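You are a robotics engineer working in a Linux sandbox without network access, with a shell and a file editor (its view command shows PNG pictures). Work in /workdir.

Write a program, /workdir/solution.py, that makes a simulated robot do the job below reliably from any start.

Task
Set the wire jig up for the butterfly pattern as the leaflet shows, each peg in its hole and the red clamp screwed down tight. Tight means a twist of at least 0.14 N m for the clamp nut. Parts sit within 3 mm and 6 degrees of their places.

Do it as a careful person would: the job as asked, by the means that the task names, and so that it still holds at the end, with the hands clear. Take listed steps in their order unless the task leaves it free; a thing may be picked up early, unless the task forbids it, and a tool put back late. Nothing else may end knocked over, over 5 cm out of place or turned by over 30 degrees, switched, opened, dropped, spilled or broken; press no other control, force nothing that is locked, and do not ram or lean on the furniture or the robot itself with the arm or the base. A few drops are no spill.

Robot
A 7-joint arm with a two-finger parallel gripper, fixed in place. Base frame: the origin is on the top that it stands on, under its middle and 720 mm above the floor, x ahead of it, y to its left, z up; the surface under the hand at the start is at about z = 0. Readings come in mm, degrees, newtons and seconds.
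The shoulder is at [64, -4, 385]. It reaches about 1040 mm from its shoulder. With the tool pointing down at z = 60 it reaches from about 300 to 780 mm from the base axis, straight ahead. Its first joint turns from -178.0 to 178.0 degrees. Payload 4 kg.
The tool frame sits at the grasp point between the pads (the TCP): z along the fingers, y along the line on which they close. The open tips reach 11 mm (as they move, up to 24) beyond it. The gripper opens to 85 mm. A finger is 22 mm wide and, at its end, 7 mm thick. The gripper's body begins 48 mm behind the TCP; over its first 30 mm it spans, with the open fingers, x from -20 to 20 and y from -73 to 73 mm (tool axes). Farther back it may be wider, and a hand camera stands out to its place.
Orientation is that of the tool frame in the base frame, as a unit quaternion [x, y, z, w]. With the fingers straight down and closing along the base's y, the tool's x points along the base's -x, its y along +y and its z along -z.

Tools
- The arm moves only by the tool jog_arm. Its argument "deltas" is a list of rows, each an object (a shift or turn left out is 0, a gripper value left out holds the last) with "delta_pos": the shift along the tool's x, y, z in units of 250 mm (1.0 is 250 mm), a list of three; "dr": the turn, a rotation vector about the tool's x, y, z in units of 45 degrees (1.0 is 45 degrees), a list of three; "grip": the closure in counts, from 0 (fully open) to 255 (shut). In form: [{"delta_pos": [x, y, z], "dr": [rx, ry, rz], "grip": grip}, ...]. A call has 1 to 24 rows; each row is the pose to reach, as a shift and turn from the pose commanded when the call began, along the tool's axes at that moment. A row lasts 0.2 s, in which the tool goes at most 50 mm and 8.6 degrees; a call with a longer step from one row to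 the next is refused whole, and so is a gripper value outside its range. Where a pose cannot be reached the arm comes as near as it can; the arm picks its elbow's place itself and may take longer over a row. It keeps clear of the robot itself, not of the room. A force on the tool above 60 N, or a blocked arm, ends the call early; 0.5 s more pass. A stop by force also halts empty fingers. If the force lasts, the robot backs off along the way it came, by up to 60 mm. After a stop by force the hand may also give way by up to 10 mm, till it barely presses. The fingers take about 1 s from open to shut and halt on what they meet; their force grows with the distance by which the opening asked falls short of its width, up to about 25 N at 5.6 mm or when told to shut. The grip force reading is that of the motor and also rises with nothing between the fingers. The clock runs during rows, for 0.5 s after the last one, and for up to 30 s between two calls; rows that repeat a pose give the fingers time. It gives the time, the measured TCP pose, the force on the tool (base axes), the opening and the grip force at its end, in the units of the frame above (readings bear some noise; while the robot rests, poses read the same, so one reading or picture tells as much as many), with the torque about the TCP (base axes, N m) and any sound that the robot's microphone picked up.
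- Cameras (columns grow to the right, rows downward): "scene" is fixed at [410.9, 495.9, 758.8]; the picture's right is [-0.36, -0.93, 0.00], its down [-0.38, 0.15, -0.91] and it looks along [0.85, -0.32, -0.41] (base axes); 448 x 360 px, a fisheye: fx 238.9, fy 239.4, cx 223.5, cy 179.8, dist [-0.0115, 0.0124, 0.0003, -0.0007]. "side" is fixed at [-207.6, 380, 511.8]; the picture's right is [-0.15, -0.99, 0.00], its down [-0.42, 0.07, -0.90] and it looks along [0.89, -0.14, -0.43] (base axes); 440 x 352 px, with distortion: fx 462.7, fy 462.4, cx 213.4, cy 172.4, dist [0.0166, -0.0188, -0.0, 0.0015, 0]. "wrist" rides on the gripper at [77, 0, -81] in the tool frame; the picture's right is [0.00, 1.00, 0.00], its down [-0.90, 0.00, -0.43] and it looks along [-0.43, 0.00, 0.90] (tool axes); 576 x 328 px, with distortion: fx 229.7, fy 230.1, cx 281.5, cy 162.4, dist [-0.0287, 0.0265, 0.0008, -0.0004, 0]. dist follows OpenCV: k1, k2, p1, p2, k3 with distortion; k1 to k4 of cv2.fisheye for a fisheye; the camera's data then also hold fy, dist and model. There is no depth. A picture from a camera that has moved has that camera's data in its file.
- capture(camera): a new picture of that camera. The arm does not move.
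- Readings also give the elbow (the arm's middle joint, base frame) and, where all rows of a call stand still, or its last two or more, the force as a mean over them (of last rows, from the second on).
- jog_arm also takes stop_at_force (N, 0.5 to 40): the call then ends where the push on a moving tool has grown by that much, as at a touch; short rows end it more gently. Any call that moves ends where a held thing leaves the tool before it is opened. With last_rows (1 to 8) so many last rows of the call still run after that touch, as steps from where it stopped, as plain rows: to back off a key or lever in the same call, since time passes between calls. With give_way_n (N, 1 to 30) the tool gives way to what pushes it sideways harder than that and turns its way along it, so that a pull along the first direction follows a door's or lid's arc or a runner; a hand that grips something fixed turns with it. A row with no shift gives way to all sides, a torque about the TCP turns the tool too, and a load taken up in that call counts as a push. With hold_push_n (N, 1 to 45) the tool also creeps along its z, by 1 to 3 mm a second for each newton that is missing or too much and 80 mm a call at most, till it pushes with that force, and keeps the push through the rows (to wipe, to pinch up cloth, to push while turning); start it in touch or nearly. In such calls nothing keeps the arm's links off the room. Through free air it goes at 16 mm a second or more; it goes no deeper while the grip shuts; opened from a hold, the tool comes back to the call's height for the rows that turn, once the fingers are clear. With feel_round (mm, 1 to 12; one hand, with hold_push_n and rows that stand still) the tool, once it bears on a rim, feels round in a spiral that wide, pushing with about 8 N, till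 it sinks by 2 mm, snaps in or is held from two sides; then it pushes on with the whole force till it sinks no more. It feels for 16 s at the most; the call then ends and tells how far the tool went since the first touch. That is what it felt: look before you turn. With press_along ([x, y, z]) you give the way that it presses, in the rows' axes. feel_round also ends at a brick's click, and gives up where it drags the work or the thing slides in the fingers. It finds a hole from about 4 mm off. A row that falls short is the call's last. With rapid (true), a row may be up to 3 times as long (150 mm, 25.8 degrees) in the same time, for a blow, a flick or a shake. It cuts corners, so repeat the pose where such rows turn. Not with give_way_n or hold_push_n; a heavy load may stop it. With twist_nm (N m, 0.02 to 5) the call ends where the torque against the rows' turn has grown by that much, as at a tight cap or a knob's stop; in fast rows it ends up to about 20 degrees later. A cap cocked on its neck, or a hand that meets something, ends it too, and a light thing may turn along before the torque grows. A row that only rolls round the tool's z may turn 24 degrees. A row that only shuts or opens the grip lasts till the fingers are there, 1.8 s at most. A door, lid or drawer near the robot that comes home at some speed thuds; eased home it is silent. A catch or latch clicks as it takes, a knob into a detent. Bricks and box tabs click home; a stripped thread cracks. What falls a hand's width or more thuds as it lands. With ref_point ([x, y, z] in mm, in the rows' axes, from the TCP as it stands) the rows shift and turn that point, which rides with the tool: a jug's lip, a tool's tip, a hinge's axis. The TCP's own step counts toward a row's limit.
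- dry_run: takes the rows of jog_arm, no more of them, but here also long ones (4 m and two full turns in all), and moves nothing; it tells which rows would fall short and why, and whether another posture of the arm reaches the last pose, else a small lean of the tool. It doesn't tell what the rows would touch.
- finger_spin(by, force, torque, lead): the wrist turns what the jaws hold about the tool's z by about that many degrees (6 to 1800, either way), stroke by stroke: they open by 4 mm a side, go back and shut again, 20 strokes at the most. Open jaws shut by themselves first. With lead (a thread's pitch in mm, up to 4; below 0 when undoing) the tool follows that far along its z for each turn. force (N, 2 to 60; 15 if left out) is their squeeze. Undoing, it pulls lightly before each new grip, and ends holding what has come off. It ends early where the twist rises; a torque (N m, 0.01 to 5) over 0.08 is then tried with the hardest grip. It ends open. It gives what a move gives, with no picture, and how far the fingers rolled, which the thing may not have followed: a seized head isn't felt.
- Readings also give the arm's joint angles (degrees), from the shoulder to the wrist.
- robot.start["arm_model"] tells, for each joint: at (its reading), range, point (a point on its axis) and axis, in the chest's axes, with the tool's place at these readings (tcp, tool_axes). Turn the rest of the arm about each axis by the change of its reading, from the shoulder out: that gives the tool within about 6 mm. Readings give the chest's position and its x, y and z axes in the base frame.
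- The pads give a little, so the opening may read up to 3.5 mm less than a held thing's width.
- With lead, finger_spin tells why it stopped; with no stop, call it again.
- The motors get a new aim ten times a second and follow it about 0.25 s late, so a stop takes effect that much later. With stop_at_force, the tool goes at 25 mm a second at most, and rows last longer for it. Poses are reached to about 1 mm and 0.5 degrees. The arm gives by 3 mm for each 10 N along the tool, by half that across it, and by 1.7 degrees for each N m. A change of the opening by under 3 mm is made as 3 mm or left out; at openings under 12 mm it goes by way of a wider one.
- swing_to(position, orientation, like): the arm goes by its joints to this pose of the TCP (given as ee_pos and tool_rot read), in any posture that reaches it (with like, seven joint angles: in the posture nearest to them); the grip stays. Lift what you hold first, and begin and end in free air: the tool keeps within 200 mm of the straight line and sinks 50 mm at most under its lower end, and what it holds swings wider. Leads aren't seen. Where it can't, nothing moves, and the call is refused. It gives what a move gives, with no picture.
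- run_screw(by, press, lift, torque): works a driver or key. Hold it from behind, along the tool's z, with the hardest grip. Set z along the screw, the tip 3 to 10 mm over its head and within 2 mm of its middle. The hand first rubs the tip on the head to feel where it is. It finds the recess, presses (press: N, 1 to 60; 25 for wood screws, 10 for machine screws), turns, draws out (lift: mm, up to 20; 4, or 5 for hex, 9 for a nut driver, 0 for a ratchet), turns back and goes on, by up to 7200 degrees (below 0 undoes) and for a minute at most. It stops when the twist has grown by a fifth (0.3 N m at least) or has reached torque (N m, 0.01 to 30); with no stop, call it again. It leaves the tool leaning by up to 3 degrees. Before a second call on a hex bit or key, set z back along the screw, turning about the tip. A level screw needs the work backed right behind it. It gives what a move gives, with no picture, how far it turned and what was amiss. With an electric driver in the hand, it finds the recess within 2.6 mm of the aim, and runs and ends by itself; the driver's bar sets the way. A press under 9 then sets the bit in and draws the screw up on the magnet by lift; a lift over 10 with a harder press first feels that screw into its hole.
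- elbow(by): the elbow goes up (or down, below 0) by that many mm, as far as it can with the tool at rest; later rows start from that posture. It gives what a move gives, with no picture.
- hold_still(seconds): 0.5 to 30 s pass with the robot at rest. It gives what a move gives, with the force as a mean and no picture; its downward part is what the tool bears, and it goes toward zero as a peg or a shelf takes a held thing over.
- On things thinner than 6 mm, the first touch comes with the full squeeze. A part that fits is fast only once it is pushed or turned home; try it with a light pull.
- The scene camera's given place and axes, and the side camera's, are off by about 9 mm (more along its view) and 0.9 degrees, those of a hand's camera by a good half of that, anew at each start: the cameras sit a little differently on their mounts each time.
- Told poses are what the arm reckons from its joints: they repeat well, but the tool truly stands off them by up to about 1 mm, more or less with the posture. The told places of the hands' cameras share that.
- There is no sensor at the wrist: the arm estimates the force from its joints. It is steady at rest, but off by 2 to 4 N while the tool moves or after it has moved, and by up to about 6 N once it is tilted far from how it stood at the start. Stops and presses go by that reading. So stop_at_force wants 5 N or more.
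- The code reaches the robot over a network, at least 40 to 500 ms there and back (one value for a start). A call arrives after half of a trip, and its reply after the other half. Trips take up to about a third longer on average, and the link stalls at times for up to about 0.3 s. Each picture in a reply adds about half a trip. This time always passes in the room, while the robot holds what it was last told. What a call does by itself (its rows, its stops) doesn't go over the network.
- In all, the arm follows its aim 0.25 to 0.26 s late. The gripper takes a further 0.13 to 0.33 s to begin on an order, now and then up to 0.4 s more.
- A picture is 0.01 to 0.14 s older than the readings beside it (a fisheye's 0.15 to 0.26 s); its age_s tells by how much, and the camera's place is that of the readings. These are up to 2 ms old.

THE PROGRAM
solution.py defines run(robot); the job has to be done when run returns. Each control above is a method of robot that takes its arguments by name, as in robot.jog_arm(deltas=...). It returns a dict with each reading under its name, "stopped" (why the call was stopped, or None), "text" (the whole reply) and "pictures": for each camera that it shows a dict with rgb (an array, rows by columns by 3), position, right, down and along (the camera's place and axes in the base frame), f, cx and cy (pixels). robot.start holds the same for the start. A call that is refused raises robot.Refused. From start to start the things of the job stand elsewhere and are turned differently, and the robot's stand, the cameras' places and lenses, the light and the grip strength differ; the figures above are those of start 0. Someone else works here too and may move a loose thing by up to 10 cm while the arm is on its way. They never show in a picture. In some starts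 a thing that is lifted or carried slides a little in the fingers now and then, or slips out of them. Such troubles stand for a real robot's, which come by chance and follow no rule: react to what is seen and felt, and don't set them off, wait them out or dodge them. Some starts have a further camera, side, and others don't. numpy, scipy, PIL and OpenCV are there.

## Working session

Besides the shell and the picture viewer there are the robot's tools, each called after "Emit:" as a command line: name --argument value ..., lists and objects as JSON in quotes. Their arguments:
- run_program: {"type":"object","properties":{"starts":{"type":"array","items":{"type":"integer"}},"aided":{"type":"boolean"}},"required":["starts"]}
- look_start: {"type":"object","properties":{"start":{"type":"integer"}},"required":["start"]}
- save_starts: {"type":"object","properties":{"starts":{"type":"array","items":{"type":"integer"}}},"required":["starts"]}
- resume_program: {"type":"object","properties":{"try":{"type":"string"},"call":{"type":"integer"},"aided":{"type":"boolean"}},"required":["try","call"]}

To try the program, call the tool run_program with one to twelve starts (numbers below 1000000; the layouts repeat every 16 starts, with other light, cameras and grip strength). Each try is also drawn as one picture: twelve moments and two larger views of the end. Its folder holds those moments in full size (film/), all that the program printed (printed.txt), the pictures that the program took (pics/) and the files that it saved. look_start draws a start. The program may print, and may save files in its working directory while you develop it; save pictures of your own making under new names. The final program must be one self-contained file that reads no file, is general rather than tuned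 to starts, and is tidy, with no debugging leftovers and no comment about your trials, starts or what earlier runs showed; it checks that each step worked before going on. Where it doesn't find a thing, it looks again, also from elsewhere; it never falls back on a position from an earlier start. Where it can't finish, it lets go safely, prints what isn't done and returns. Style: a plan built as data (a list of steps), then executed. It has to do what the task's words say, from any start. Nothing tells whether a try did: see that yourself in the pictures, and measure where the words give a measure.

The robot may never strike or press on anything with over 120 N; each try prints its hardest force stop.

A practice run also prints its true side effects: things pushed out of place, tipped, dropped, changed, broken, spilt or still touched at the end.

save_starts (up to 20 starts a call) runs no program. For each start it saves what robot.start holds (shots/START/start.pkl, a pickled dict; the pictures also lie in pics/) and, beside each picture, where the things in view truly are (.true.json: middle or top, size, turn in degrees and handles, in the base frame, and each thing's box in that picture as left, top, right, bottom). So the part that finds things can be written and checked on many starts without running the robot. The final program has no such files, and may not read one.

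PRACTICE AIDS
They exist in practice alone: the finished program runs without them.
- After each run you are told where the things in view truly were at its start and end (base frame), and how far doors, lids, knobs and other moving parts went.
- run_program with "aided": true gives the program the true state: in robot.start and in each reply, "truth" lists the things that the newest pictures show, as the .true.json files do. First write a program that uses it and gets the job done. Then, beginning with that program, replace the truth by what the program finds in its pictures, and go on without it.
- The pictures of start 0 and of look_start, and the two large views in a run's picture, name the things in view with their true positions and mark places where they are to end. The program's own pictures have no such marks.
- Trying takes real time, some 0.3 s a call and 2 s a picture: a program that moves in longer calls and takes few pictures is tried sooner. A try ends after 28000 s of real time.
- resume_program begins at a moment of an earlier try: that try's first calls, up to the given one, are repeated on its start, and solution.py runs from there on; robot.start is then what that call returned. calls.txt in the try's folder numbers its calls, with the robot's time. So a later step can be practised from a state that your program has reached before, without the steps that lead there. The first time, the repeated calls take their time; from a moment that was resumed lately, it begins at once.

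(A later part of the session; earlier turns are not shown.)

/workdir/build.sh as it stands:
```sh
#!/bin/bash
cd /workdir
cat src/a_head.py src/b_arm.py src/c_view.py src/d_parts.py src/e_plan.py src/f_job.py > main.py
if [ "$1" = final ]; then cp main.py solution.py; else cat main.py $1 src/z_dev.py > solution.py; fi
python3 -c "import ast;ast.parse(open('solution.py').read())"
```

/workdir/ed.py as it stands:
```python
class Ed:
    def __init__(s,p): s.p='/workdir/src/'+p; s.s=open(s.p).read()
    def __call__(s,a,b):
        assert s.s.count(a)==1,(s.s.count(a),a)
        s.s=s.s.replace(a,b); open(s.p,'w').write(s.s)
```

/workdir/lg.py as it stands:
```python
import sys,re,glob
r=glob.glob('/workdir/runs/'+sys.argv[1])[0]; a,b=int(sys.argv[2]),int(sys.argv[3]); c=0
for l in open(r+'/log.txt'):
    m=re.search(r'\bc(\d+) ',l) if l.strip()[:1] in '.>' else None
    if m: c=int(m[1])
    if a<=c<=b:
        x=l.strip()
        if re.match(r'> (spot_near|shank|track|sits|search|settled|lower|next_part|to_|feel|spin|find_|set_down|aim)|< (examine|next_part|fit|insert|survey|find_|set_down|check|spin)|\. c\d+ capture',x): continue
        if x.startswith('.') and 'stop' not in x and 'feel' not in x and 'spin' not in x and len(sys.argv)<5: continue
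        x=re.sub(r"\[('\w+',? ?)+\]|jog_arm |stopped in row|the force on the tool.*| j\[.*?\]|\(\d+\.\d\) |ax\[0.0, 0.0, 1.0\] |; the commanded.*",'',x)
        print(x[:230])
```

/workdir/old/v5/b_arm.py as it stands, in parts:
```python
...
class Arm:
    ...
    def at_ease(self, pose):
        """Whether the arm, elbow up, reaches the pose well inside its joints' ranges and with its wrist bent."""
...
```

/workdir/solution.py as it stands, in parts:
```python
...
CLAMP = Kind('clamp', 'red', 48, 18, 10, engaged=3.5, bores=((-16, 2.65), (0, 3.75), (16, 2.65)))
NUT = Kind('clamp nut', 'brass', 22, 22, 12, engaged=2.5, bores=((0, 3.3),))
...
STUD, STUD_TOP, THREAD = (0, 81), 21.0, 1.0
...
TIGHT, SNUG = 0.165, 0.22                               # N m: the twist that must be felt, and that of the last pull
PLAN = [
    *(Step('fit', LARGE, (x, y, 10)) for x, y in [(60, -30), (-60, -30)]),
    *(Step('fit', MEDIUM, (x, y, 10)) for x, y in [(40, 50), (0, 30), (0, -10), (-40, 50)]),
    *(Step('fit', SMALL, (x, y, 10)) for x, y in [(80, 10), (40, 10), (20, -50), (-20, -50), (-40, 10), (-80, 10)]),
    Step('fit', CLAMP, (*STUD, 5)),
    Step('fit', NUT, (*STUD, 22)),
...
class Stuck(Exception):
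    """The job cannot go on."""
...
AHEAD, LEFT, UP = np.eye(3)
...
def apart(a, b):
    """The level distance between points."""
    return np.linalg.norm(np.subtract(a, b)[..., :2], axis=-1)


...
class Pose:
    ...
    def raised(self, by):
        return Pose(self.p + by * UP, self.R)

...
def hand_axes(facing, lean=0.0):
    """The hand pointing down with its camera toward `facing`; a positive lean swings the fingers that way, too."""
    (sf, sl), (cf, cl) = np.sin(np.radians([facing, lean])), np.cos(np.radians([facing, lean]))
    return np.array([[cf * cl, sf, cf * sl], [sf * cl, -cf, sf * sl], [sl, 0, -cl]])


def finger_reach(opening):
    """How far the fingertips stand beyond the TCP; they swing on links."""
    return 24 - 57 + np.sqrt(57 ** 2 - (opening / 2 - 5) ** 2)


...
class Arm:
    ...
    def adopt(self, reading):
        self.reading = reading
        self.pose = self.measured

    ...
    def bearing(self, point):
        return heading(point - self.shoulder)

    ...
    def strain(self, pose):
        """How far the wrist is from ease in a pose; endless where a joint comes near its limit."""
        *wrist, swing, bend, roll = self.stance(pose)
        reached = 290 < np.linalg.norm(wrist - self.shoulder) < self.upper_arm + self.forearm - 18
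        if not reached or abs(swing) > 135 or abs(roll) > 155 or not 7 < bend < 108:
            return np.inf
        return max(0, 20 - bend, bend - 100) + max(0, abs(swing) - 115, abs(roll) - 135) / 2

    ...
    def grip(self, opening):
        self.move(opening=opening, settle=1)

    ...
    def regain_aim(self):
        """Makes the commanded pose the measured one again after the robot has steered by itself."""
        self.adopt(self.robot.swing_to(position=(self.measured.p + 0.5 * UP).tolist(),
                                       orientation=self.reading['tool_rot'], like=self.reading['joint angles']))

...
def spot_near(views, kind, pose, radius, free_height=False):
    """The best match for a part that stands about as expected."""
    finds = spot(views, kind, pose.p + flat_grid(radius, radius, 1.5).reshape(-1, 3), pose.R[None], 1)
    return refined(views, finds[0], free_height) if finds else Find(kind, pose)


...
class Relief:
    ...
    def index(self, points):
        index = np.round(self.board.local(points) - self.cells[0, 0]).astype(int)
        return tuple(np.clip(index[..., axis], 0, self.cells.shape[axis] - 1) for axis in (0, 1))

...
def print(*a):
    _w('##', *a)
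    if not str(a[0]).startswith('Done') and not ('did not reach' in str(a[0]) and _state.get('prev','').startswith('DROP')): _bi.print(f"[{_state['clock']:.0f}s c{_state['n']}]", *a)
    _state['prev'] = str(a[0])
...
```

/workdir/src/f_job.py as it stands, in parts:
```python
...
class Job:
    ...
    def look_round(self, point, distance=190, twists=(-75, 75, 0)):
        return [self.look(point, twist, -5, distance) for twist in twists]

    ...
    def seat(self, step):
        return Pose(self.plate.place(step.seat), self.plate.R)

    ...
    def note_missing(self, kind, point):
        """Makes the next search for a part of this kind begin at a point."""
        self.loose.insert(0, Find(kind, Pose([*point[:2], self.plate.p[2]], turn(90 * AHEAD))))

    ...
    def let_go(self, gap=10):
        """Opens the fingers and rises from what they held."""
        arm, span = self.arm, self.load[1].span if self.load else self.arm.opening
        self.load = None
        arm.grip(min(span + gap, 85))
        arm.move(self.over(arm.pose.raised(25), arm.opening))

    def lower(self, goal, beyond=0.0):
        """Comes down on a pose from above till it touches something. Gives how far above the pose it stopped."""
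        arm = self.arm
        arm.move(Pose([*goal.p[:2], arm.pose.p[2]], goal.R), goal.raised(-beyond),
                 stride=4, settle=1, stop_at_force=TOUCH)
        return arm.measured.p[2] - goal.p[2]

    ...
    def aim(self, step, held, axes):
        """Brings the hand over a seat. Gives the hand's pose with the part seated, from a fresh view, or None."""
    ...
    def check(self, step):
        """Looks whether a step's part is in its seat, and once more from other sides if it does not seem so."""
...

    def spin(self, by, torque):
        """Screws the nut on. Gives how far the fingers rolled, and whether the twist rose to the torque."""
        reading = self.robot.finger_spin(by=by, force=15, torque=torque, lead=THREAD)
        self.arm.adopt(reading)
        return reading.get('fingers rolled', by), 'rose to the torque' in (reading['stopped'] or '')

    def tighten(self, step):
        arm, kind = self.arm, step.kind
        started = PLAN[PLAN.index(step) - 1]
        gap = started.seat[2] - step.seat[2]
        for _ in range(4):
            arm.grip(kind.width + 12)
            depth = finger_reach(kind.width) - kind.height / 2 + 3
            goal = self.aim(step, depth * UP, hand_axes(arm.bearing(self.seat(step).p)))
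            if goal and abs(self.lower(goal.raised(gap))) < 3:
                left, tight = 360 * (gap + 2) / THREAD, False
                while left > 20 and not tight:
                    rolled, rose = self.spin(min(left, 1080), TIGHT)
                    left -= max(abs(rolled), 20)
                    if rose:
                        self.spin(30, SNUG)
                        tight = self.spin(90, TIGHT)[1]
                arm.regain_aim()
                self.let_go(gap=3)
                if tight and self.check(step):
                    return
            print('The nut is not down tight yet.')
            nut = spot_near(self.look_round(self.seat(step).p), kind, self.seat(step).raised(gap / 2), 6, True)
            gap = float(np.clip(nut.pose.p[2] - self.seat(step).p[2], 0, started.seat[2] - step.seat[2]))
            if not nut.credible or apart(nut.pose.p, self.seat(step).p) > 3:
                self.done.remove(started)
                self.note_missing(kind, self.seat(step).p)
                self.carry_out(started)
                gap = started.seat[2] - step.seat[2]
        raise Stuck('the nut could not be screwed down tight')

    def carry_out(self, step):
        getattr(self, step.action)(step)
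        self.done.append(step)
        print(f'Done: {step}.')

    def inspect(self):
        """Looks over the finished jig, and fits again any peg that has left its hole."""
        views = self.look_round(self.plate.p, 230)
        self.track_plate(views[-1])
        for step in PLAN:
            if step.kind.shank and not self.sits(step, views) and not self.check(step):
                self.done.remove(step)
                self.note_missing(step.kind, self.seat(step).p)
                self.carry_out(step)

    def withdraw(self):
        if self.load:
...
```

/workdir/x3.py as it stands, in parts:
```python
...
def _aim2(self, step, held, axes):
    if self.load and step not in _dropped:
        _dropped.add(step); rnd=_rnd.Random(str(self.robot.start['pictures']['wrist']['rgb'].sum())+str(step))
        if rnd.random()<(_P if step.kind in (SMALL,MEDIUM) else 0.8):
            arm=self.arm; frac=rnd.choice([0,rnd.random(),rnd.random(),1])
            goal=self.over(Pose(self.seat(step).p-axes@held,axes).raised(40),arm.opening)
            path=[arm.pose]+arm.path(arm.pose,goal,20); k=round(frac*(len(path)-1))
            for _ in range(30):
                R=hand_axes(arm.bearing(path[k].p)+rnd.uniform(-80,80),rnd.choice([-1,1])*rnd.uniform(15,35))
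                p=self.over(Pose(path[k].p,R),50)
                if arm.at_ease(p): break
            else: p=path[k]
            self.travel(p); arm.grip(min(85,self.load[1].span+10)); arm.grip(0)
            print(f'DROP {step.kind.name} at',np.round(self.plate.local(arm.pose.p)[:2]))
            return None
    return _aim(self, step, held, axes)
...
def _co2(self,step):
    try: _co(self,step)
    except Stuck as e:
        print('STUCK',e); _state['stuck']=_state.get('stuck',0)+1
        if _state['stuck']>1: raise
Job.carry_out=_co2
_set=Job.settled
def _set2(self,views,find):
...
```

```bash
cd /workdir && python3 - <<'EOF'
from ed import Ed
e=Ed('f_job.py')
a=e.s.index("    def spin(self, by, torque):"); b=e.s.index("    def carry_out(self, step):")
e(e.s[a:b],'''    def spin(self, by, torque):
        """Screws the nut on. Tells whether the twist rose to the torque."""
        self.arm.adopt(self.robot.finger_spin(by=by, force=15, torque=torque, lead=THREAD))
        return 'rose to the torque' in (self.arm.reading['stopped'] or '')

    def run_down(self, gap):
        """Turns the nut down over a gap and pulls it snug. Tells whether it is then felt to be tight."""
        left = 360 * (gap + 2) / THREAD
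        while left > 20:
            rose = self.spin(min(left, 1080), TIGHT)
            left -= max(abs(self.arm.reading.get('fingers rolled', 1080)), 20)
            if rose:
                self.spin(30, SNUG)
                if self.spin(90, TIGHT):
                    return True
            elif self.arm.reading['stopped']:
                break
        return False

    def tighten(self, step):
        arm, kind = self.arm, step.kind
        started = PLAN[PLAN.index(step) - 1]
        gap = full_gap = started.seat[2] - step.seat[2]
        for _ in range(4):
            arm.grip(kind.width + 12)
            depth = finger_reach(kind.width) - kind.height / 2 + 3
            goal = self.aim(step, depth * UP, hand_axes(arm.bearing(self.seat(step).p)))
            if goal and abs(self.lower(goal.raised(gap))) < 3:
                tight = self.run_down(gap)
                arm.regain_aim()
                self.let_go(gap=3)
                if tight and self.check(step):
                    return
            print('The nut is not down tight yet.')
            nut = spot_near(self.look_round(self.seat(step).p), kind, self.seat(step).raised(gap / 2), 6, True)
            gap = float(np.clip(nut.pose.p[2] - self.seat(step).p[2], 0, full_gap))
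            if not nut.credible or apart(nut.pose.p, self.seat(step).p) > 3:
                self.redo(started)
                gap = full_gap
        raise Stuck('the nut could not be screwed down tight')

''')
e('''    def inspect(self):''','''    def redo(self, step):
        self.done = [other for other in self.done if other != step]
        self.note_missing(step.kind, self.seat(step).p)
        self.carry_out(step)

    def inspect(self):''')
e('''                self.done.remove(step)
                self.note_missing(step.kind, self.seat(step).p)
                self.carry_out(step)

    def withdraw''','''                self.redo(step)

    def withdraw''')
s=open('x3.py').read()
s=s.replace('if arm.at_ease(p): break','if not arm.strain(p): break')
s=s[:s.index('_set=Job.settled')]
s=s.replace("if _state['stuck']>1: raise","if _state['stuck']>1 or step.kind in (NUT,CLAMP): raise")
open('x3.py','w').write(s)
EOF
./build.sh && cp solution.py /tmp/dev_now.py && ./build.sh final && python3 -m pyflakes solution.py; tail -5 solution.py; ./build.sh
```

```text
    except (Stuck, robot.Refused) as trouble:
        print(f'Stopping: {trouble}')
    job.withdraw()
    left = [str(step) for step in PLAN if step not in job.done]
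    print('Not done: ' + '; '.join(left) if left else 'The butterfly pattern is set up and the clamp is tight.')
python3.13: No module named pyflakes
```

Emit:
run_program --starts '[33,37]'

```text
start 33: the program ran to its end; ended at 728 s after 288 calls; force stops 0; side effects: none; picture: runs/021_start33/film.png
truly, at the start (base frame, mm): large peg middle [655.0, 140.0, 42.0], turned -180.0 degrees; large peg middle [255.0, 140.0, 42.0], turned -180.0 degrees; medium peg middle [713.0, 140.0, 42.0], turned -180.0 degrees; medium peg middle [313.0, 140.0, 42.0], turned -180.0 degrees; medium peg middle [655.0, 198.0, 42.0], turned -180.0 degrees; medium peg middle [255.0, 198.0, 42.0], turned -180.0 degrees; small peg middle [713.0, 198.0, 42.0], turned 180.0 degrees; small peg middle [313.0, 198.0, 42.0], turned 180.0 degrees; small peg middle [655.0, 256.0, 42.0], turned 180.0 degrees; small peg middle [255.0, 256.0, 42.0], turned 180.0 degrees; small peg middle [713.0, 256.0, 42.0], turned 180.0 degrees; small peg middle [313.0, 256.0, 42.0], turned 180.0 degrees; wire clamp middle [684.0, 68.0, 34.0], turned 180.0 degrees; clamp nut middle [284.0, 68.0, 34.0], turned 180.0 degrees; wire jig leaflet middle [495.0, -117.0, 133.0], turned 179.0 degrees; wire jig plate middle [484.0, 173.0, 43.0], turned 180.0 degrees
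truly, at the end (base frame, mm): large peg middle [544.0, 129.0, 44.0], turned -179.0 degrees; large peg middle [424.0, 129.0, 44.0], turned 167.0 degrees; medium peg middle [524.0, 209.0, 44.0], turned -165.0 degrees; medium peg middle [484.0, 149.0, 44.0], turned 165.0 degrees; medium peg middle [484.0, 189.0, 44.0], turned -165.0 degrees; medium peg middle [444.0, 209.0, 44.0], turned 165.0 degrees; small peg middle [504.0, 109.0, 44.0], turned -180.0 degrees; small peg middle [404.0, 169.0, 44.0], turned 165.0 degrees; small peg middle [464.0, 109.0, 44.0], turned 165.0 degrees; small peg middle [564.0, 169.0, 44.0], turned 135.0 degrees; small peg middle [524.0, 169.0, 44.0], turned -178.0 degrees; small peg middle [444.0, 169.0, 44.0], turned 165.0 degrees; wire clamp middle [485.0, 241.0, 45.0], turned 180.0 degrees; clamp nut middle [484.0, 240.0, 56.0], turned -179.0 degrees; wire jig plate middle [484.0, 173.0, 43.0], turned -180.0 degrees; wire jig project board middle [484.0, 153.0, 19.0], turned 180.0 degrees
[728s c288] The butterfly pattern is set up and the clamp is tight.
felt 2

start 37: the program ran to its end; ended at 833 s after 300 calls; force stops 0; side effects: none; picture: runs/021_start37/film.png
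truly, at the start (base frame, mm): large peg middle [705.0, 190.0, 42.0], turned -180.0 degrees; large peg middle [305.0, 190.0, 42.0], turned -180.0 degrees; medium peg middle [763.0, 190.0, 42.0], turned -180.0 degrees; medium peg middle [363.0, 190.0, 42.0], turned -180.0 degrees; medium peg middle [705.0, 248.0, 42.0], turned -180.0 degrees; medium peg middle [305.0, 248.0, 42.0], turned -180.0 degrees; small peg middle [763.0, 248.0, 42.0], turned 180.0 degrees; small peg middle [363.0, 248.0, 42.0], turned 180.0 degrees; small peg middle [705.0, 306.0, 42.0], turned 180.0 degrees; small peg middle [305.0, 306.0, 42.0], turned 180.0 degrees; small peg middle [763.0, 306.0, 42.0], turned 180.0 degrees; small peg middle [363.0, 306.0, 42.0], turned 180.0 degrees; wire clamp middle [734.0, 118.0, 34.0], turned 180.0 degrees; clamp nut middle [334.0, 118.0, 34.0], turned 180.0 degrees; wire jig leaflet middle [569.0, -61.0, 133.0], turned 180.0 degrees; wire jig plate middle [534.0, 223.0, 43.0], turned 180.0 degrees
truly, at the end (base frame, mm): large peg middle [594.0, 179.0, 44.0], turned 180.0 degrees; large peg middle [475.0, 179.0, 44.0], turned 165.0 degrees; medium peg middle [574.0, 259.0, 44.0], turned -165.0 degrees; medium peg middle [534.0, 199.0, 44.0], turned 164.0 degrees; medium peg middle [534.0, 239.0, 44.0], turned -165.0 degrees; medium peg middle [494.0, 259.0, 44.0], turned 165.0 degrees; small peg middle [614.0, 219.0, 44.0], turned -177.0 degrees; small peg middle [494.0, 219.0, 44.0], turned 165.0 degrees; small peg middle [554.0, 159.0, 44.0], turned 164.0 degrees; small peg middle [454.0, 219.0, 44.0], turned 165.0 degrees; small peg middle [574.0, 219.0, 44.0], turned 179.0 degrees; small peg middle [514.0, 159.0, 44.0], turned 150.0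 degrees; wire clamp middle [535.0, 290.0, 45.0], turned 180.0 degrees; clamp nut middle [534.0, 290.0, 56.0], turned 168.0 degrees; wire jig plate middle [534.0, 223.0, 43.0], turned -180.0 degrees; wire jig project board middle [534.0, 203.0, 19.0], turned 180.0 degrees
[833s c300] The butterfly pattern is set up and the clamp is tight.
felt 3
```

View /workdir/runs/021_start37/film.png

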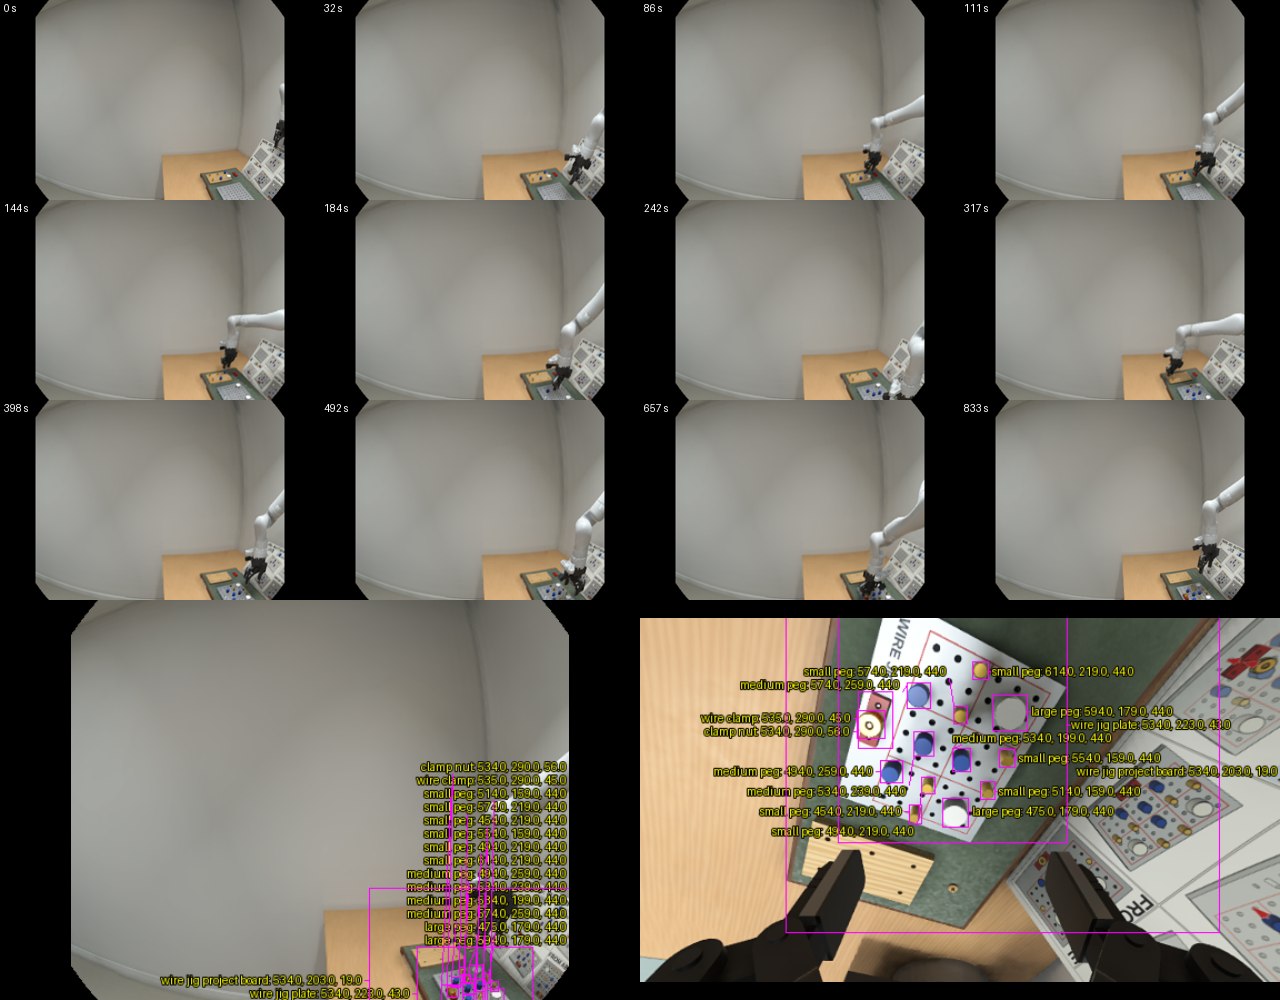

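```bash
cd /workdir; ls runs/021_start37 | head -20; ls runs/021_start37/film; python3 lg.py 021_start37 0 60 | head -70
```

```text
calls.txt
film
film.png
log.txt
pics
printed.txt
solution.py
v004.pkl
v006.pkl
v008.pkl
v010.pkl
v012.pkl
v014.pkl
v016.pkl
v018.pkl
v020.pkl
v022.pkl
v024.pkl
v026.pkl
v028.pkl
00_0s.png
01_32s.png
02_86s.png
03_111s.png
04_144s.png
05_184s.png
06_242s.png
07_317s.png
08_398s.png
09_492s.png
10_657s.png
11_833s.png
> calibrate t32 c16 [[V6, P[530.5, 207.4, 39.2]h-0.6], [V8, P[533.7, 206.2, 39.7]h-0.6], [V10, P[530.5, 207.6, 40.6]h-0.5], [V12, P[531.3, 210.3, 39.5]h-0.6], [V14, P[531.4, 209.9, 38.6]h-0.6], [V16, P[532.7, 206.2, 39.3]h-0.5]]
< calibrate [[-0.89, -1.04, -1.5, 0.15, -0.03, -0.33], P[532.8, 208.4, 40.3]h-0.3, 0.29]
> survey t32 c16
< track_plate P[532.6, 208.3, 40.3]h-0.3
< search [<medium peg [303.7, 246.6, 46.3] s0.83>, <clamp [732.4, 117.0, 33.3] s0.83>, <medium peg [761.9, 189.0, 48.3] s0.81>, <medium peg [704.2, 247.3, 48.3] s0.78>, <medium peg [361.5, 189.4, 48.3] s0.76>, <clamp nut [332.5, 1
> fit t53 c30  fit the large peg at (60, -30)
> best_way t53 c30  <large peg [703.7, 189.4, 48.3] s0.69> P[592.5, 178.0, 50.3]h-0.3
< best_way W(G(P[703.7, 189.4, 64.6]h15.0 lean0 span28 open42 held[0.0, 0.0, 16.3] c0) put P[592.5, 178.0, 66.6]h14.7 c1 True)
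> take t53 c30  <large peg [703.7, 189.4, 48.3] s0.69> G(P[703.7, 189.4, 64.6]h15.0 lean0 span28 open42 held[0.0, 0.0, 16.3] c0)
< spot_near <large peg [704.0, 189.6, 48.3] s0.67>
. c33 t89.8 13  [703.9, 190.5, 64.4] F[2.7, -0.9, 0.2] w42.8 g0.0
< lower -0.20
< take True
> insert t95 c36  fit the large peg at (60, -30) P[592.5, 178.0, 66.6]h14.7
< track_plate P[533.1, 208.8, 40.5]h-0.3
< aim P[593.0, 178.5, 66.6]h14.7
. c39 t101.6 15  [593.2, 178.7, 66.7] F[1.1, -1.7, 0.9] w28.1 g30.9  15: 
< lower 0.06
> check t104 c41  fit the large peg at (60, -30)
< track_plate P[533.0, 208.7, 40.4]h-0.3
< track_plate P[532.9, 208.6, 40.2]h-0.3
< spot_near <large peg [592.8, 178.1, 49.3] s0.56>
< spot_near <large peg [596.1, 180.0, 62.3] s0.27>
> stands_on_head t111 c45 [V43, V45] large peg P[592.8, 178.1, 49.3]h-0.3
< stands_on_head False
< sits True
## Done: fit the large peg at (60, -30).
> fit t111 c45  fit the large peg at (-60, -30)
> best_way t111 c45  <large peg [303.5, 189.6, 48.3] s0.61> P[472.8, 179.0, 50.3]h-0.3
< best_way W(G(P[305.5, 191.6, 65.7]h45.0 lean-10 span28 open42 held[0.2, 0.0, 17.6] c8) put P[475.2, 180.4, 67.7]h29.7 c12 True)
> take t111 c45  <large peg [303.5, 189.6, 48.3] s0.61> G(P[305.5, 191.6, 65.7]h45.0 lean-10 span28 open42 held[0.2, 0.0, 17.6] c8)
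< spot_near <large peg [303.9, 189.2, 48.3] s0.73>
. c48 t119.2 14  [306.0, 191.3, 65.8] F[2.0, -0.2, -0.6] w43.2 g0.1
< lower 0.14
< take True
> insert t123 c51  fit the large peg at (-60, -30) P[475.2, 180.4, 67.7]h29.7
< track_plate P[533.2, 207.9, 40.3]h-0.3
< aim P[475.5, 179.6, 67.7]h29.7
. c54 t130.5 15  [475.7, 180.9, 67.8] F[1.1, -1.1, 0.9] w27.5 g30.9  15: 
< lower 0.15
> check t133 c56  fit the large peg at (-60, -30)
< track_plate P[533.1, 208.1, 40.4]h-0.2
< track_plate P[533.0, 208.0, 40.2]h-0.3
< spot_near <large peg [473.0, 178.4, 49.5] s0.57>
< spot_near <large peg [473.9, 182.2, 62.3] s0.31>
> stands_on_head t140 c60 [V58, V60] large peg P[473.0, 178.4, 49.5]h-0.3
< stands_on_head False
< sits True
## Done: fit the large peg at (-60, -30).
> fit t140 c60  fit the medium peg at (40, 50)
> best_way t140 c60  <medium peg [761.9, 189.0, 48.3] s0.81> P[573.3, 257.8, 50.3]h-0.3
< best_way W(G(P[761.3, 188.8, 65.2]h15.0 lean2 span18 open32 held[0.0, -0.0, 16.9] c1) put P[572.8, 257.5, 67.2]h29.7 c2 True)
> take t140 c60  <medium peg [761.9, 189.0, 48.3] s0.81> G(P[761.3, 188.8, 65.2]h15.0 lean2 span18 open32 held[0.0, -0.0, 16.9] c1)
```

```bash
cd /workdir && ./build.sh x3.py
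```

```text
(no output)
```

Emit:
run_program --starts '[16,17,18,19]' --aided true

```text
start 16: the program ran to its end; ended at 2265 s after 850 calls; force stops 0; side effects: none; picture: runs/022_start16/film.png
truly, at the start (base frame, mm): large peg middle [705.0, 140.0, 42.0], turned -180.0 degrees; large peg middle [305.0, 140.0, 42.0], turned -180.0 degrees; medium peg middle [763.0, 140.0, 42.0], turned -180.0 degrees; medium peg middle [363.0, 140.0, 42.0], turned -180.0 degrees; medium peg middle [705.0, 198.0, 42.0], turned -180.0 degrees; medium peg middle [305.0, 198.0, 42.0], turned -180.0 degrees; small peg middle [763.0, 198.0, 42.0], turned 180.0 degrees; small peg middle [363.0, 198.0, 42.0], turned 180.0 degrees; small peg middle [705.0, 256.0, 42.0], turned 180.0 degrees; small peg middle [305.0, 256.0, 42.0], turned 180.0 degrees; small peg middle [763.0, 256.0, 42.0], turned 180.0 degrees; small peg middle [363.0, 256.0, 42.0], turned 180.0 degrees; wire clamp middle [734.0, 68.0, 34.0], turned 180.0 degrees; clamp nut middle [334.0, 68.0, 34.0], turned 180.0 degrees; wire jig plate middle [534.0, 173.0, 43.0], turned 180.0 degrees; wire jig project board middle [534.0, 153.0, 19.0], turned 180.0 degrees
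truly, at the end (base frame, mm): large peg middle [1024.0, -226.0, 14.0], turned -80.0 degrees; large peg middle [594.0, 129.0, 44.0], turned 165.0 degrees; medium peg middle [574.0, 209.0, 44.0], turned 177.0 degrees; medium peg middle [534.0, 149.0, 44.0], turned -116.0 degrees; medium peg middle [534.0, 189.0, 44.0], turned 180.0 degrees; medium peg middle [494.0, 209.0, 44.0], turned 164.0 degrees; small peg middle [574.0, 169.0, 44.0], turned 179.0 degrees; small peg middle [514.0, 109.0, 44.0], turned 165.0 degrees; small peg middle [554.0, 109.0, 44.0], turned -180.0 degrees; small peg middle [454.0, 169.0, 44.0], turned -151.0 degrees; small peg middle [614.0, 169.0, 44.0], turned -69.0 degrees; small peg middle [494.0, 169.0, 44.0], turned 150.0 degrees; wire clamp middle [534.0, 241.0, 45.0], turned 180.0 degrees; clamp nut middle [534.0, 240.0, 56.0], turned -143.0 degrees; wire jig plate middle [534.0, 173.0, 43.0], turned -180.0 degrees; wire jig project board middle [534.0, 153.0, 19.0], turned 180.0 degrees
[94s c40] DROP large peg at [ 60. -30.]
[723s c263] STUCK the large peg could not be fitted
[827s c304] DROP medium peg at [-111.  -15.]
[854s c318] Laying the medium peg on the felt for a better grip.
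[954s c367] DROP small peg at [226.  97.]
[982s c378] The small peg did not come up in the hand.
[1170s c475] DROP small peg at [-95.  21.]
[1272s c517] DROP clamp at [29. 56.]
[1303s c532] Laying the clamp on the felt for a better grip.
[1391s c574] DROP clamp nut at [-196.  -91.]
[1429s c594] Laying the clamp nut on the felt for a better grip.
[2247s c849] STUCK the large peg could not be fitted
[2247s c849] Stopping: the large peg could not be fitted
[2265s c850] Not done: fit the large peg at (-60, -30)
felt 1

start 17: the program ran to its end; ended at 1461 s after 583 calls; force stops 0; side effects: none; picture: runs/022_start17/film.png
truly, at the start (base frame, mm): large peg middle [655.0, 140.0, 42.0], turned -180.0 degrees; large peg middle [255.0, 140.0, 42.0], turned -180.0 degrees; medium peg middle [713.0, 140.0, 42.0], turned -180.0 degrees; medium peg middle [313.0, 140.0, 42.0], turned -180.0 degrees; medium peg middle [655.0, 198.0, 42.0], turned -180.0 degrees; medium peg middle [255.0, 198.0, 42.0], turned -180.0 degrees; small peg middle [713.0, 198.0, 42.0], turned 180.0 degrees; small peg middle [313.0, 198.0, 42.0], turned 180.0 degrees; small peg middle [655.0, 256.0, 42.0], turned 180.0 degrees; small peg middle [255.0, 256.0, 42.0], turned 180.0 degrees; small peg middle [713.0, 256.0, 42.0], turned 180.0 degrees; small peg middle [313.0, 256.0, 42.0], turned 180.0 degrees; wire clamp middle [684.0, 68.0, 34.0], turned 180.0 degrees; clamp nut middle [284.0, 68.0, 34.0], turned 180.0 degrees; wire jig plate middle [484.0, 173.0, 43.0], turned 180.0 degrees; wire jig project board middle [484.0, 153.0, 19.0], turned 180.0 degrees
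truly, at the end (base frame, mm): large peg middle [544.0, 129.0, 44.0], turned -37.0 degrees; large peg middle [424.0, 129.0, 44.0], turned 78.0 degrees; medium peg middle [524.0, 209.0, 44.0], turned -162.0 degrees; medium peg middle [484.0, 150.0, 44.0], turned 164.0 degrees; medium peg middle [484.0, 190.0, 44.0], turned -164.0 degrees; medium peg middle [444.0, 210.0, 44.0], turned -155.0 degrees; small peg middle [524.0, 169.0, 44.0], turned 179.0 degrees; small peg middle [444.0, 170.0, 44.0], turned -63.0 degrees; small peg middle [464.0, 109.0, 44.0], turned 155.0 degrees; small peg middle [404.0, 170.0, 44.0], turned 150.0 degrees; small peg middle [564.0, 169.0, 44.0], turned -155.0 degrees; small peg middle [504.0, 110.0, 44.0], turned 150.0 degrees; wire clamp middle [484.0, 240.0, 45.0], turned 0.0 degrees; clamp nut middle [484.0, 240.0, 56.0], turned 155.0 degrees; wire jig plate middle [484.0, 173.0, 43.0], turned 180.0 degrees; wire jig project board middle [484.0, 153.0, 19.0], turned -180.0 degrees
[100s c41] DROP large peg at [ 60. -30.]
[134s c54] Laying the large peg on the felt for a better grip.
[184s c72] Laying the large peg on the felt for a better grip.
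[268s c107] DROP large peg at [-131.  -23.]
[300s c120] The large peg did not come up in the hand.
[333s c133] Laying the large peg on the felt for a better grip.
[380s c151] Laying the large peg on the felt for a better grip.
[555s c232] DROP medium peg at [-227.   41.]
[632s c267] DROP small peg at [212.  87.]
[662s c282] The small peg did not come up in the hand.
[786s c344] DROP small peg at [-18. -49.]
[814s c358] Laying the small peg on the felt for a better grip.
[922s c410] Laying the small peg on the felt for a better grip.
[1049s c467] DROP clamp at [71. 20.]
[1122s c505] DROP clamp nut at [-198.  -90.]
[1461s c583] The butterfly pattern is set up and the clamp is tight.
felt 2

start 18: the program ran to its end; ended at 2058 s after 985 calls; force stops 0; side effects: none; picture: runs/022_start18/film.png
truly, at the start (base frame, mm): large peg middle [655.0, 190.0, 42.0], turned -180.0 degrees; large peg middle [255.0, 190.0, 42.0], turned -180.0 degrees; medium peg middle [713.0, 190.0, 42.0], turned -180.0 degrees; medium peg middle [313.0, 190.0, 42.0], turned -180.0 degrees; medium peg middle [655.0, 248.0, 42.0], turned -180.0 degrees; medium peg middle [255.0, 248.0, 42.0], turned -180.0 degrees; small peg middle [713.0, 248.0, 42.0], turned 180.0 degrees; small peg middle [313.0, 248.0, 42.0], turned 180.0 degrees; small peg middle [655.0, 306.0, 42.0], turned 180.0 degrees; small peg middle [255.0, 306.0, 42.0], turned 180.0 degrees; small peg middle [713.0, 306.0, 42.0], turned 180.0 degrees; small peg middle [313.0, 306.0, 42.0], turned 180.0 degrees; wire clamp middle [684.0, 118.0, 34.0], turned 180.0 degrees; clamp nut middle [284.0, 118.0, 34.0], turned 180.0 degrees; wire jig leaflet middle [483.0, -65.0, 133.0], turned -179.0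 degrees; wire jig plate middle [484.0, 223.0, 43.0], turned 180.0 degrees
truly, at the end (base frame, mm): large peg middle [544.0, 179.0, 44.0], turned 180.0 degrees; large peg middle [424.0, 179.0, 44.0], turned -40.0 degrees; medium peg middle [524.0, 259.0, 44.0], turned -169.0 degrees; medium peg middle [484.0, 199.0, 44.0], turned 165.0 degrees; medium peg middle [484.0, 239.0, 44.0], turned -69.0 degrees; medium peg middle [444.0, 259.0, 44.0], turned 78.0 degrees; small peg middle [524.0, 219.0, 44.0], turned 85.0 degrees; small peg middle [464.0, 159.0, 44.0], turned 150.0 degrees; small peg middle [504.0, 159.0, 44.0], turned 165.0 degrees; small peg middle [444.0, 219.0, 44.0], turned 149.0 degrees; small peg middle [564.0, 219.0, 44.0], turned -114.0 degrees; small peg middle [377.0, 285.0, 30.0], turned 178.0 degrees; wire clamp middle [485.0, 290.0, 45.0], turned 179.0 degrees; clamp nut middle [484.0, 290.0, 56.0], turned -46.0 degrees; wire jig plate middle [484.0, 223.0, 43.0], turned 180.0 degrees; wire jig project board middle [484.0, 203.0, 19.0], turned 180.0 degrees
[115s c55] DROP large peg at [-57. -28.]
[142s c66] The large peg did not come up in the hand.
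[175s c79] Laying the large peg on the felt for a better grip.
[225s c98] Laying the large peg on the felt for a better grip.
[333s c153] DROP medium peg at [171.  39.]
[362s c166] Laying the medium peg on the felt for a better grip.
[468s c223] DROP medium peg at [-56.  50.]
[496s c236] Laying the medium peg on the felt for a better grip.
[537s c254] Laying the medium peg on the felt for a better grip.
[630s c296] DROP small peg at [179.  68.]
[656s c310] Laying the small peg on the felt for a better grip.
[725s c344] DROP small peg at [40. 10.]
[749s c358] Laying the small peg on the felt for a better grip.
[852s c411] DROP small peg at [-139.   55.]
[874s c421] The small peg did not come up in the hand.
[1304s c676] STUCK the small peg could not be fitted
[1387s c714] DROP clamp nut at [ 4. 83.]
[1416s c728] Laying the clamp nut on the felt for a better grip.
[2055s c984] STUCK the small peg could not be fitted
[2055s c984] Stopping: the small peg could not be fitted
[2058s c985] Not done: fit the small peg at (-80, 10)
felt 1

start 19: the program ran to its end; ended at 2421 s after 865 calls; force stops 0; side effects: none; picture: runs/022_start19/film.png
truly, at the start (base frame, mm): large peg middle [655.0, 240.0, 42.0], turned -180.0 degrees; large peg middle [255.0, 240.0, 42.0], turned -180.0 degrees; medium peg middle [713.0, 240.0, 42.0], turned -180.0 degrees; medium peg middle [313.0, 240.0, 42.0], turned -180.0 degrees; medium peg middle [655.0, 298.0, 42.0], turned -180.0 degrees; medium peg middle [255.0, 298.0, 42.0], turned -180.0 degrees; small peg middle [713.0, 298.0, 42.0], turned 180.0 degrees; small peg middle [313.0, 298.0, 42.0], turned 180.0 degrees; small peg middle [655.0, 356.0, 42.0], turned 180.0 degrees; small peg middle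 [255.0, 356.0, 42.0], turned 180.0 degrees; small peg middle [713.0, 356.0, 42.0], turned 180.0 degrees; small peg middle [313.0, 356.0, 42.0], turned 180.0 degrees; wire clamp middle [684.0, 168.0, 34.0], turned 180.0 degrees; clamp nut middle [284.0, 168.0, 34.0], turned 180.0 degrees; wire jig plate middle [484.0, 273.0, 43.0], turned 180.0 degrees; wire jig project board middle [484.0, 253.0, 19.0], turned 180.0 degrees
truly, at the end (base frame, mm): large peg middle [544.0, 229.0, 44.0], turned 125.0 degrees; large peg middle [424.0, 229.0, 44.0], turned -33.0 degrees; medium peg middle [524.0, 310.0, 44.0], turned -163.0 degrees; medium peg middle [484.0, 249.0, 44.0], turned 179.0 degrees; medium peg middle [484.0, 290.0, 44.0], turned -106.0 degrees; medium peg middle [444.0, 310.0, 44.0], turned 165.0 degrees; small peg middle [524.0, 270.0, 44.0], turned -93.0 degrees; small peg middle [444.0, 269.0, 44.0], turned 165.0 degrees; small peg middle [464.0, 209.0, 44.0], turned 90.0 degrees; small peg middle [504.0, 210.0, 44.0], turned 150.0 degrees; small peg middle [564.0, 270.0, 44.0], turned 53.0 degrees; small peg middle [404.0, 270.0, 44.0], turned 28.0 degrees; wire clamp middle [484.0, 341.0, 45.0], turned 180.0 degrees; clamp nut middle [484.0, 340.0, 56.0], turned -6.0 degrees; wire jig plate middle [484.0, 273.0, 43.0], turned -180.0 degrees; wire jig project board middle [484.0, 253.0, 19.0], turned 180.0 degrees
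[108s c40] DROP large peg at [134. -22.]
[146s c54] Laying the large peg on the felt for a better grip.
[228s c87] DROP large peg at [-208.  -19.]
[261s c101] Laying the large peg on the felt for a better grip.
[405s c155] DROP medium peg at [171.  39.]
[440s c168] Laying the medium peg on the felt for a better grip.
[487s c185] Laying the medium peg on the felt for a better grip.
[669s c265] DROP small peg at [228.  39.]
[693s c274] STOP stopped in row 15: the arm was blocked (upper arm on something outside); the com
[755s c301] DROP small peg at [ 61. -10.]
[788s c314] Laying the small peg on the felt for a better grip.
[829s c327] The small peg did not come up in the hand.
[857s c337] The small peg did not come up in the hand.
[891s c349] The small peg did not come up in the hand.
[918s c360] The small peg did not come up in the hand.
[946s c371] The small peg did not come up in the hand.
[974s c382] The small peg did not come up in the hand.
[1010s c395] The small peg did not come up in the hand.
[1040s c406] The small peg did not come up in the hand.
[1070s c417] The small peg did not come up in the hand.
[1100s c428] The small peg did not come up in the hand.
[1134s c440] The small peg did not come up in the hand.
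[1161s c451] The small peg did not come up in the hand.
[1164s c453] STUCK the small peg could not be fitted
[1186s c461] The small peg did not come up in the hand.
[1217s c472] The small peg did not come up in the hand.
[1250s c484] The small peg did not come up in the hand.
[1279s c495] The small peg did not come up in the hand.
[1308s c506] The small peg did not come up in the hand.
[1336s c517] The small peg did not come up in the hand.
[1363s c528] The small peg did not come up in the hand.
[1391s c539] The small peg did not come up in the hand.
[1422s c552] The small peg did not come up in the hand.
[1454s c564] The small peg did not come up in the hand.
[1490s c579] Laying the small peg on the felt for a better grip.
[1534s c596] Laying the small peg on the felt for a better grip.
[1648s c645] DROP small peg at [-80.  10.]
[1681s c659] Laying the small peg on the felt for a better grip.
[1842s c724] DROP clamp nut at [ 2. 83.]
[2421s c865] The butterfly pattern is set up and the clamp is tight.
felt 2
```

```bash
cd /workdir; python3 t16.py '022_start18' '022_start19' 2>&1 | cut -c1-200
```

```text
runs/022_start18
    DROP large peg at [-57. -28.]
  c63 large p [-47, -20, 54] ax[1.0, -0.1, 0.0] s0.32 err [-6, 6, 2] tilt 47 | h-6 l-35 sp28 o42 x-8 c43 | -0.40 32.4 19.8 F
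  c74 large p [-48, -19, 57] ax[-0.2, -0.7, -0.7] s0.48 err [2, 8, 9] tilt 47 | h-105 l-40 sp28 o42 x0 c48 | -0.33 27.6 19.9 T
  c92 large p [254, -110, 38] ax[0.7, -0.7, 0.0] s0.75 err [-1, 0, 0] tilt 90 | h135 l0 sp28 o42 x0 c19 | s0.71 -0.44 27.6 19.6 T
  c108 large p [256, -76, 38] ax[-0.7, -0.7, -0.0] s0.68 err [-1, 0, 0] tilt 90 | h45 l30 sp28 o42 x5 c29 | 0.34 27.6 19.9 T
    DROP medium peg at [171.  39.]
  c161 medium  [188, 12, 48] ax[0.0, -0.0, -1.0] s0.66 err [0, 0, 0] tilt 180 | h-60 l60 sp18 o32 x-4 c58 | -0.21 17.9 19.9 T
  c177 medium  [125, 110, 33] ax[-0.7, 0.7, -0.0] s0.73 err [-1, 1, 0] tilt 90 | h-45 l30 sp18 o32 x3 c50 | 4.38 17.2 19.8 T
    DROP medium peg at [-56.  50.]
  c231 medium  [-24, 63, 50] ax[0.0, -0.0, -1.0] s0.68 err [-1, 0, 0] tilt 180 | h30 l-35 sp18 o32 x3 c28 | -0.91 17.7 19.6 T
  c248 medium  [254, -112, 33] ax[0.5, -0.9, 0.0] s0.70 err [-1, 0, 0] tilt 90 | h120 l0 sp18 o32 x0 c17 | s0.70 0.29 17.7 19.7 T
  c265 medium  [255, -76, 33] ax[-0.7, -0.7, -0.0] s0.69 err [0, 1, 0] tilt 90 | h44 l30 sp18 o32 x2 c34 | 0.58 17.7 19.9 T
    DROP small peg at [179.  68.]
  c304 small p [168, 80, 44] ax[-0.7, 0.8, -0.0] s0.48 err [-1, 0, 0] tilt 90 | h-49 l0 sp12 o26 x-12 c35 | s0.54 0.05 12.0 20.4 T
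  c320 small p [254, -113, 30] ax[-0.7, 0.7, -0.0] s0.57 err [0, 0, 0] tilt 90 | h-46 l50 sp12 o26 x-4 c64 | 0.30 12.0 19.3 T
    DROP small peg at [40. 10.]
  c352 small p [58, 19, 46] ax[0.9, 0.4, 0.0] s0.61 err [-1, 0, 0] tilt 90 | h21 l0 sp12 o26 x4 c12 | s0.68 0.05 12.0 20.3 T
  c369 small p [253, -110, 30] ax[-0.7, 0.7, -0.0] s0.57 err [-1, 1, 0] tilt 90 | h-45 l40 sp12 o26 x-2 c59 | 0.10 12.0 20.1 T
    DROP small peg at [-139.   55.]
  c419 small p [-107, 82, 30] ax[0.1, 1.0, -0.0] s0.44 err [-1, 1, 0] tilt 90 | h-4 l0 sp32 o46 x8 c54 | s0.30 46.0 0.1 F
    STUCK the small peg could not be fitted
    DROP clamp nut at [ 4. 83.]
  c722 clamp n [19, 52, 51] ax[0.2, -1.0, 0.0] s0.51 err [-1, 0, 0] tilt 85 | h13 l0 sp12.0 o26.0 x0 c101 | s0.48 0.15 12.0 19.9 T
  c738 clamp n [236, -99, 35] ax[0.7, -0.7, 0.0] s0.57 err [-1, 1, 0] tilt 90 | h-44 l30 sp22 o36 x1 c30 | -0.47 22.1 19.7 T
    STUCK the small peg could not be fitted
runs/022_start19
    DROP large peg at [134. -22.]
  c48 large p [135, -40, 39] ax[0.1, -1.0, 0.0] s0.69 err [0, 2, 1] tilt 90 | h97 l0 sp28 o42 x0 c35 | s0.70 -0.62 27.5 25.0 T
  c64 large p [254, -74, 39] ax[-0.7, -0.7, -0.0] s0.69 err [0, 2, 1] tilt 90 | h44 l35 sp28 o42 x3 c31 | 0.03 27.5 25.0 T
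    DROP large peg at [-208.  -19.]
  c95 large p [-194, 2, 53] ax[0.9, 0.4, 0.0] s0.58 err [1, 1, 1] tilt 90 | h27 l-5 sp28 o42 x12 c36 | s0.55 -0.46 28.0 25.0 T
  c114 large p [259, -105, 39] ax[-0.7, 0.7, -0.0] s0.74 err [0, 1, 1] tilt 90 | h-45 l45 sp28 o42 x1 c41 | 0.02 27.5 25.1 T
    DROP medium peg at [171.  39.]
  c163 medium  [129, 47, 35] ax[0.0, -0.0, -1.0] s0.69 err [0, 2, 1] tilt 180 | h-30 l40 sp18 o32 x-3 c44 | 0.22 18.0 24.0 T
  c179 medium  [129, -103, 34] ax[0.0, -1.0, 0.0] s0.71 err [0, 1, 1] tilt 90 | h90 l0 sp18 o32 x0 c11 | s0.71 -0.99 17.5 25.2 T
  c195 medium  [254, -75, 34] ax[-0.7, -0.7, -0.0] s0.70 err [0, 1, 1] tilt 90 | h44 l35 sp18 o32 x1 c40 | -0.19 17.5 25.1 T
    DROP small peg at [228.  39.]
  c273 small p [220, 20, 45] ax[-0.3, -1.0, -0.0] s0.64 err [0, 1, 1] tilt 90 | h74 l50 sp12 o26 x-4 c63 | -0.68 12.0 24.7 T
    DROP small peg at [ 61. -10.]
  c309 small p [64, -5, 51] ax[0.0, -0.0, -1.0] s0.42 err [0, 1, 1] tilt 180 | h45 l-30 sp12 o26 x-5 c83 | -0.71 12.0 25.2 T
  c325 small p [260, -105, 31] ax[-0.5, 0.9, -0.0] s0.54 err [0, 2, 1] tilt 90 | h-60 l50 sp12 o26 x-4 c66 | 8.12 27.2 0.1 F
  c335 small p [261, -106, 31] ax[-0.5, 0.9, -0.0] s0.54 err [0, 2, 1] tilt 90 | h121 l-45 sp12 o26 x3 c71 | 6.92 27.2 0.4 F
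  c346 small p [263, -104, 31] ax[-0.5, 0.9, -0.0] s0.63 err [0, 1, 1] tilt 90 | h-59 l0 sp12 o26 x0 c11 | s0.58 9.68 26.8 0.4 F
  c357 small p [263, -104, 31] ax[-0.5, 0.9, -0.0] s0.62 err [0, 1, 1] tilt 90 | h-59 l0 sp12 o26 x-6 c14 | s0.58 9.88 26.8 0.5 F
  c368 small p [263, -104, 31] ax[-0.5, 0.9, -0.0] s0.61 err [0, 1, 1] tilt 90 | h-60 l0 sp12 o26 x6 c14 | s0.61 9.88 27.2 0.0 F
  c379 small p [263, -105, 31] ax[-0.5, 0.9, -0.0] s0.62 err [0, 1, 1] tilt 90 | h121 l0 sp12 o26 x0 c16 | s0.70 9.88 26.5 0.3 F
  c392 small p [262, -104, 31] ax[-0.5, 0.8, -0.0] s0.62 err [0, 1, 1] tilt 90 | h-59 l15 sp12 o26 x-1 c21 | s0.66 9.05 26.5 0.4 F
  c403 small p [262, -104, 31] ax[-0.5, 0.9, -0.0] s0.51 err [0, 1, 1] tilt 90 | h120 l0 sp12 o26 x-6 c19 | s0.58 9.08 26.8 0.6 F
  c415 small p [266, -102, 31] ax[-0.5, 0.9, -0.0] s0.62 err [0, 1, 1] tilt 90 | h-60 l50 sp12 o26 x-4 c66 | 6.82 27.2 0.1 F
  c426 small p [266, -102, 31] ax[-0.5, 0.9, -0.0] s0.63 err [0, 1, 1] tilt 90 | h120 l-45 sp12 o26 x3 c70 | 7.22 26.5 0.3 F
  c437 small p [266, -102, 31] ax[-0.5, 0.9, -0.0] s0.63 err [0, 1, 1] tilt 90 | h-60 l0 sp12 o26 x-2 c24 | s0.58 7.08 26.8 0.0 F
  c448 small p [266, -102, 31] ax[-0.5, 0.8, -0.0] s0.62 err [0, 1, 1] tilt 90 | h-59 l0 sp12 o26 x4 c25 | s0.59 7.18 26.8 0.0 F
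    STUCK the small peg could not be fitted
  c459 small p [266, -102, 31] ax[-0.5, 0.9, -0.0] s0.59 err [0, 1, 1] tilt 90 | h-59 l35 sp12 o26 x-1 c58 | 5.81 27.2 0.6 F
  c470 small p [266, -102, 31] ax[-0.5, 0.9, -0.0] s0.63 err [-1, 1, 1] tilt 90 | h120 l-30 sp12 o26 x-0 c60 | 5.99 26.8 0.2 F
  c481 small p [266, -102, 31] ax[-0.5, 0.9, -0.0] s0.64 err [0, 1, 1] tilt 90 | h-61 l10 sp12 o26 x5 c21 | s0.65 8.43 26.8 0.1 F
  c492 small p [266, -102, 31] ax[-0.5, 0.9, -0.0] s0.62 err [0, 1, 1] tilt 90 | h-60 l0 sp12 o26 x-10 c28 | s0.55 10.08 27.2 0.0 F
  c503 small p [266, -102, 31] ax[-0.5, 0.9, -0.0] s0.60 err [0, 1, 1] tilt 90 | h-61 l15 sp12 o26 x-5 c24 | s0.63 8.95 26.8 0.7 F
  c514 small p [269, -101, 31] ax[-0.5, 0.9, -0.0] s0.64 err [0, 2, 1] tilt 90 | h-60 l0 sp12 o26 x-6 c14 | s0.57 9.98 26.5 0.0 F
  c525 small p [269, -101, 31] ax[-0.5, 0.9, -0.0] s0.64 err [0, 2, 1] tilt 90 | h-61 l0 sp12 o26 x0 c11 | s0.58 10.28 26.5 0.2 F
  c536 small p [269, -100, 31] ax[-0.5, 0.9, -0.0] s0.62 err [0, 2, 1] tilt 90 | h-60 l15 sp12 o26 x-1 c22 | s0.65 7.95 26.5 0.1 F
  c548 small p [271, -99, 31] ax[-0.5, 0.9, -0.0] s0.63 err [1, 1, 1] tilt 90 | h-61 l50 sp12 o26 x-4 c66 | 2.82 0.0 20.6 F
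  c561 small p [276, -103, 31] ax[-0.9, 0.4, -0.0] s0.62 err [0, 1, 1] tilt 90 | h-26 l45 sp12 o26 x-3 c60 | 5.02 26.8 0.1 F
  c573 small p [277, -103, 31] ax[-0.9, 0.4, -0.0] s0.62 err [1, 2, 1] tilt 90 | h-25 l5 sp12 o26 x-0 c9 | s0.63 -0.09 12.0 24.5 T
  c590 small p [252, -119, 31] ax[-0.3, -1.0, -0.0] s0.62 err [0, 1, 1] tilt 90 | h74 l0 sp12 o26 x0 c9 | s0.61 -0.72 12.0 24.3 T
  c606 small p [259, -80, 31] ax[-0.7, -0.7, -0.0] s0.55 err [1, 1, 1] tilt 90 | h43 l35 sp12 o26 x-1 c52 | 1.11 12.0 24.6 T
    DROP small peg at [-80.  10.]
  c653 small p [-56, 17, 47] ax[0.8, 0.5, 0.0] s0.59 err [0, 1, 1] tilt 90 | h31 l-5 sp12 o21 x10 c33 | s0.70 0.51 12.0 24.3 T
  c672 small p [254, -111, 31] ax[-0.7, 0.7, -0.0] s0.58 err [0, 2, 1] tilt 90 | h-45 l50 sp12 o26 x-4 c64 | -0.38 12.0 25.1 T
    DROP clamp nut at [ 2. 83.]
  c815 small p [241, -60, 31] ax[-0.7, -0.7, -0.0] s0.55 err [0, 1, 1] tilt 90 | h44 l35 sp12 o21 x-1 c71 | 0.11 12.0 24.8 T
```

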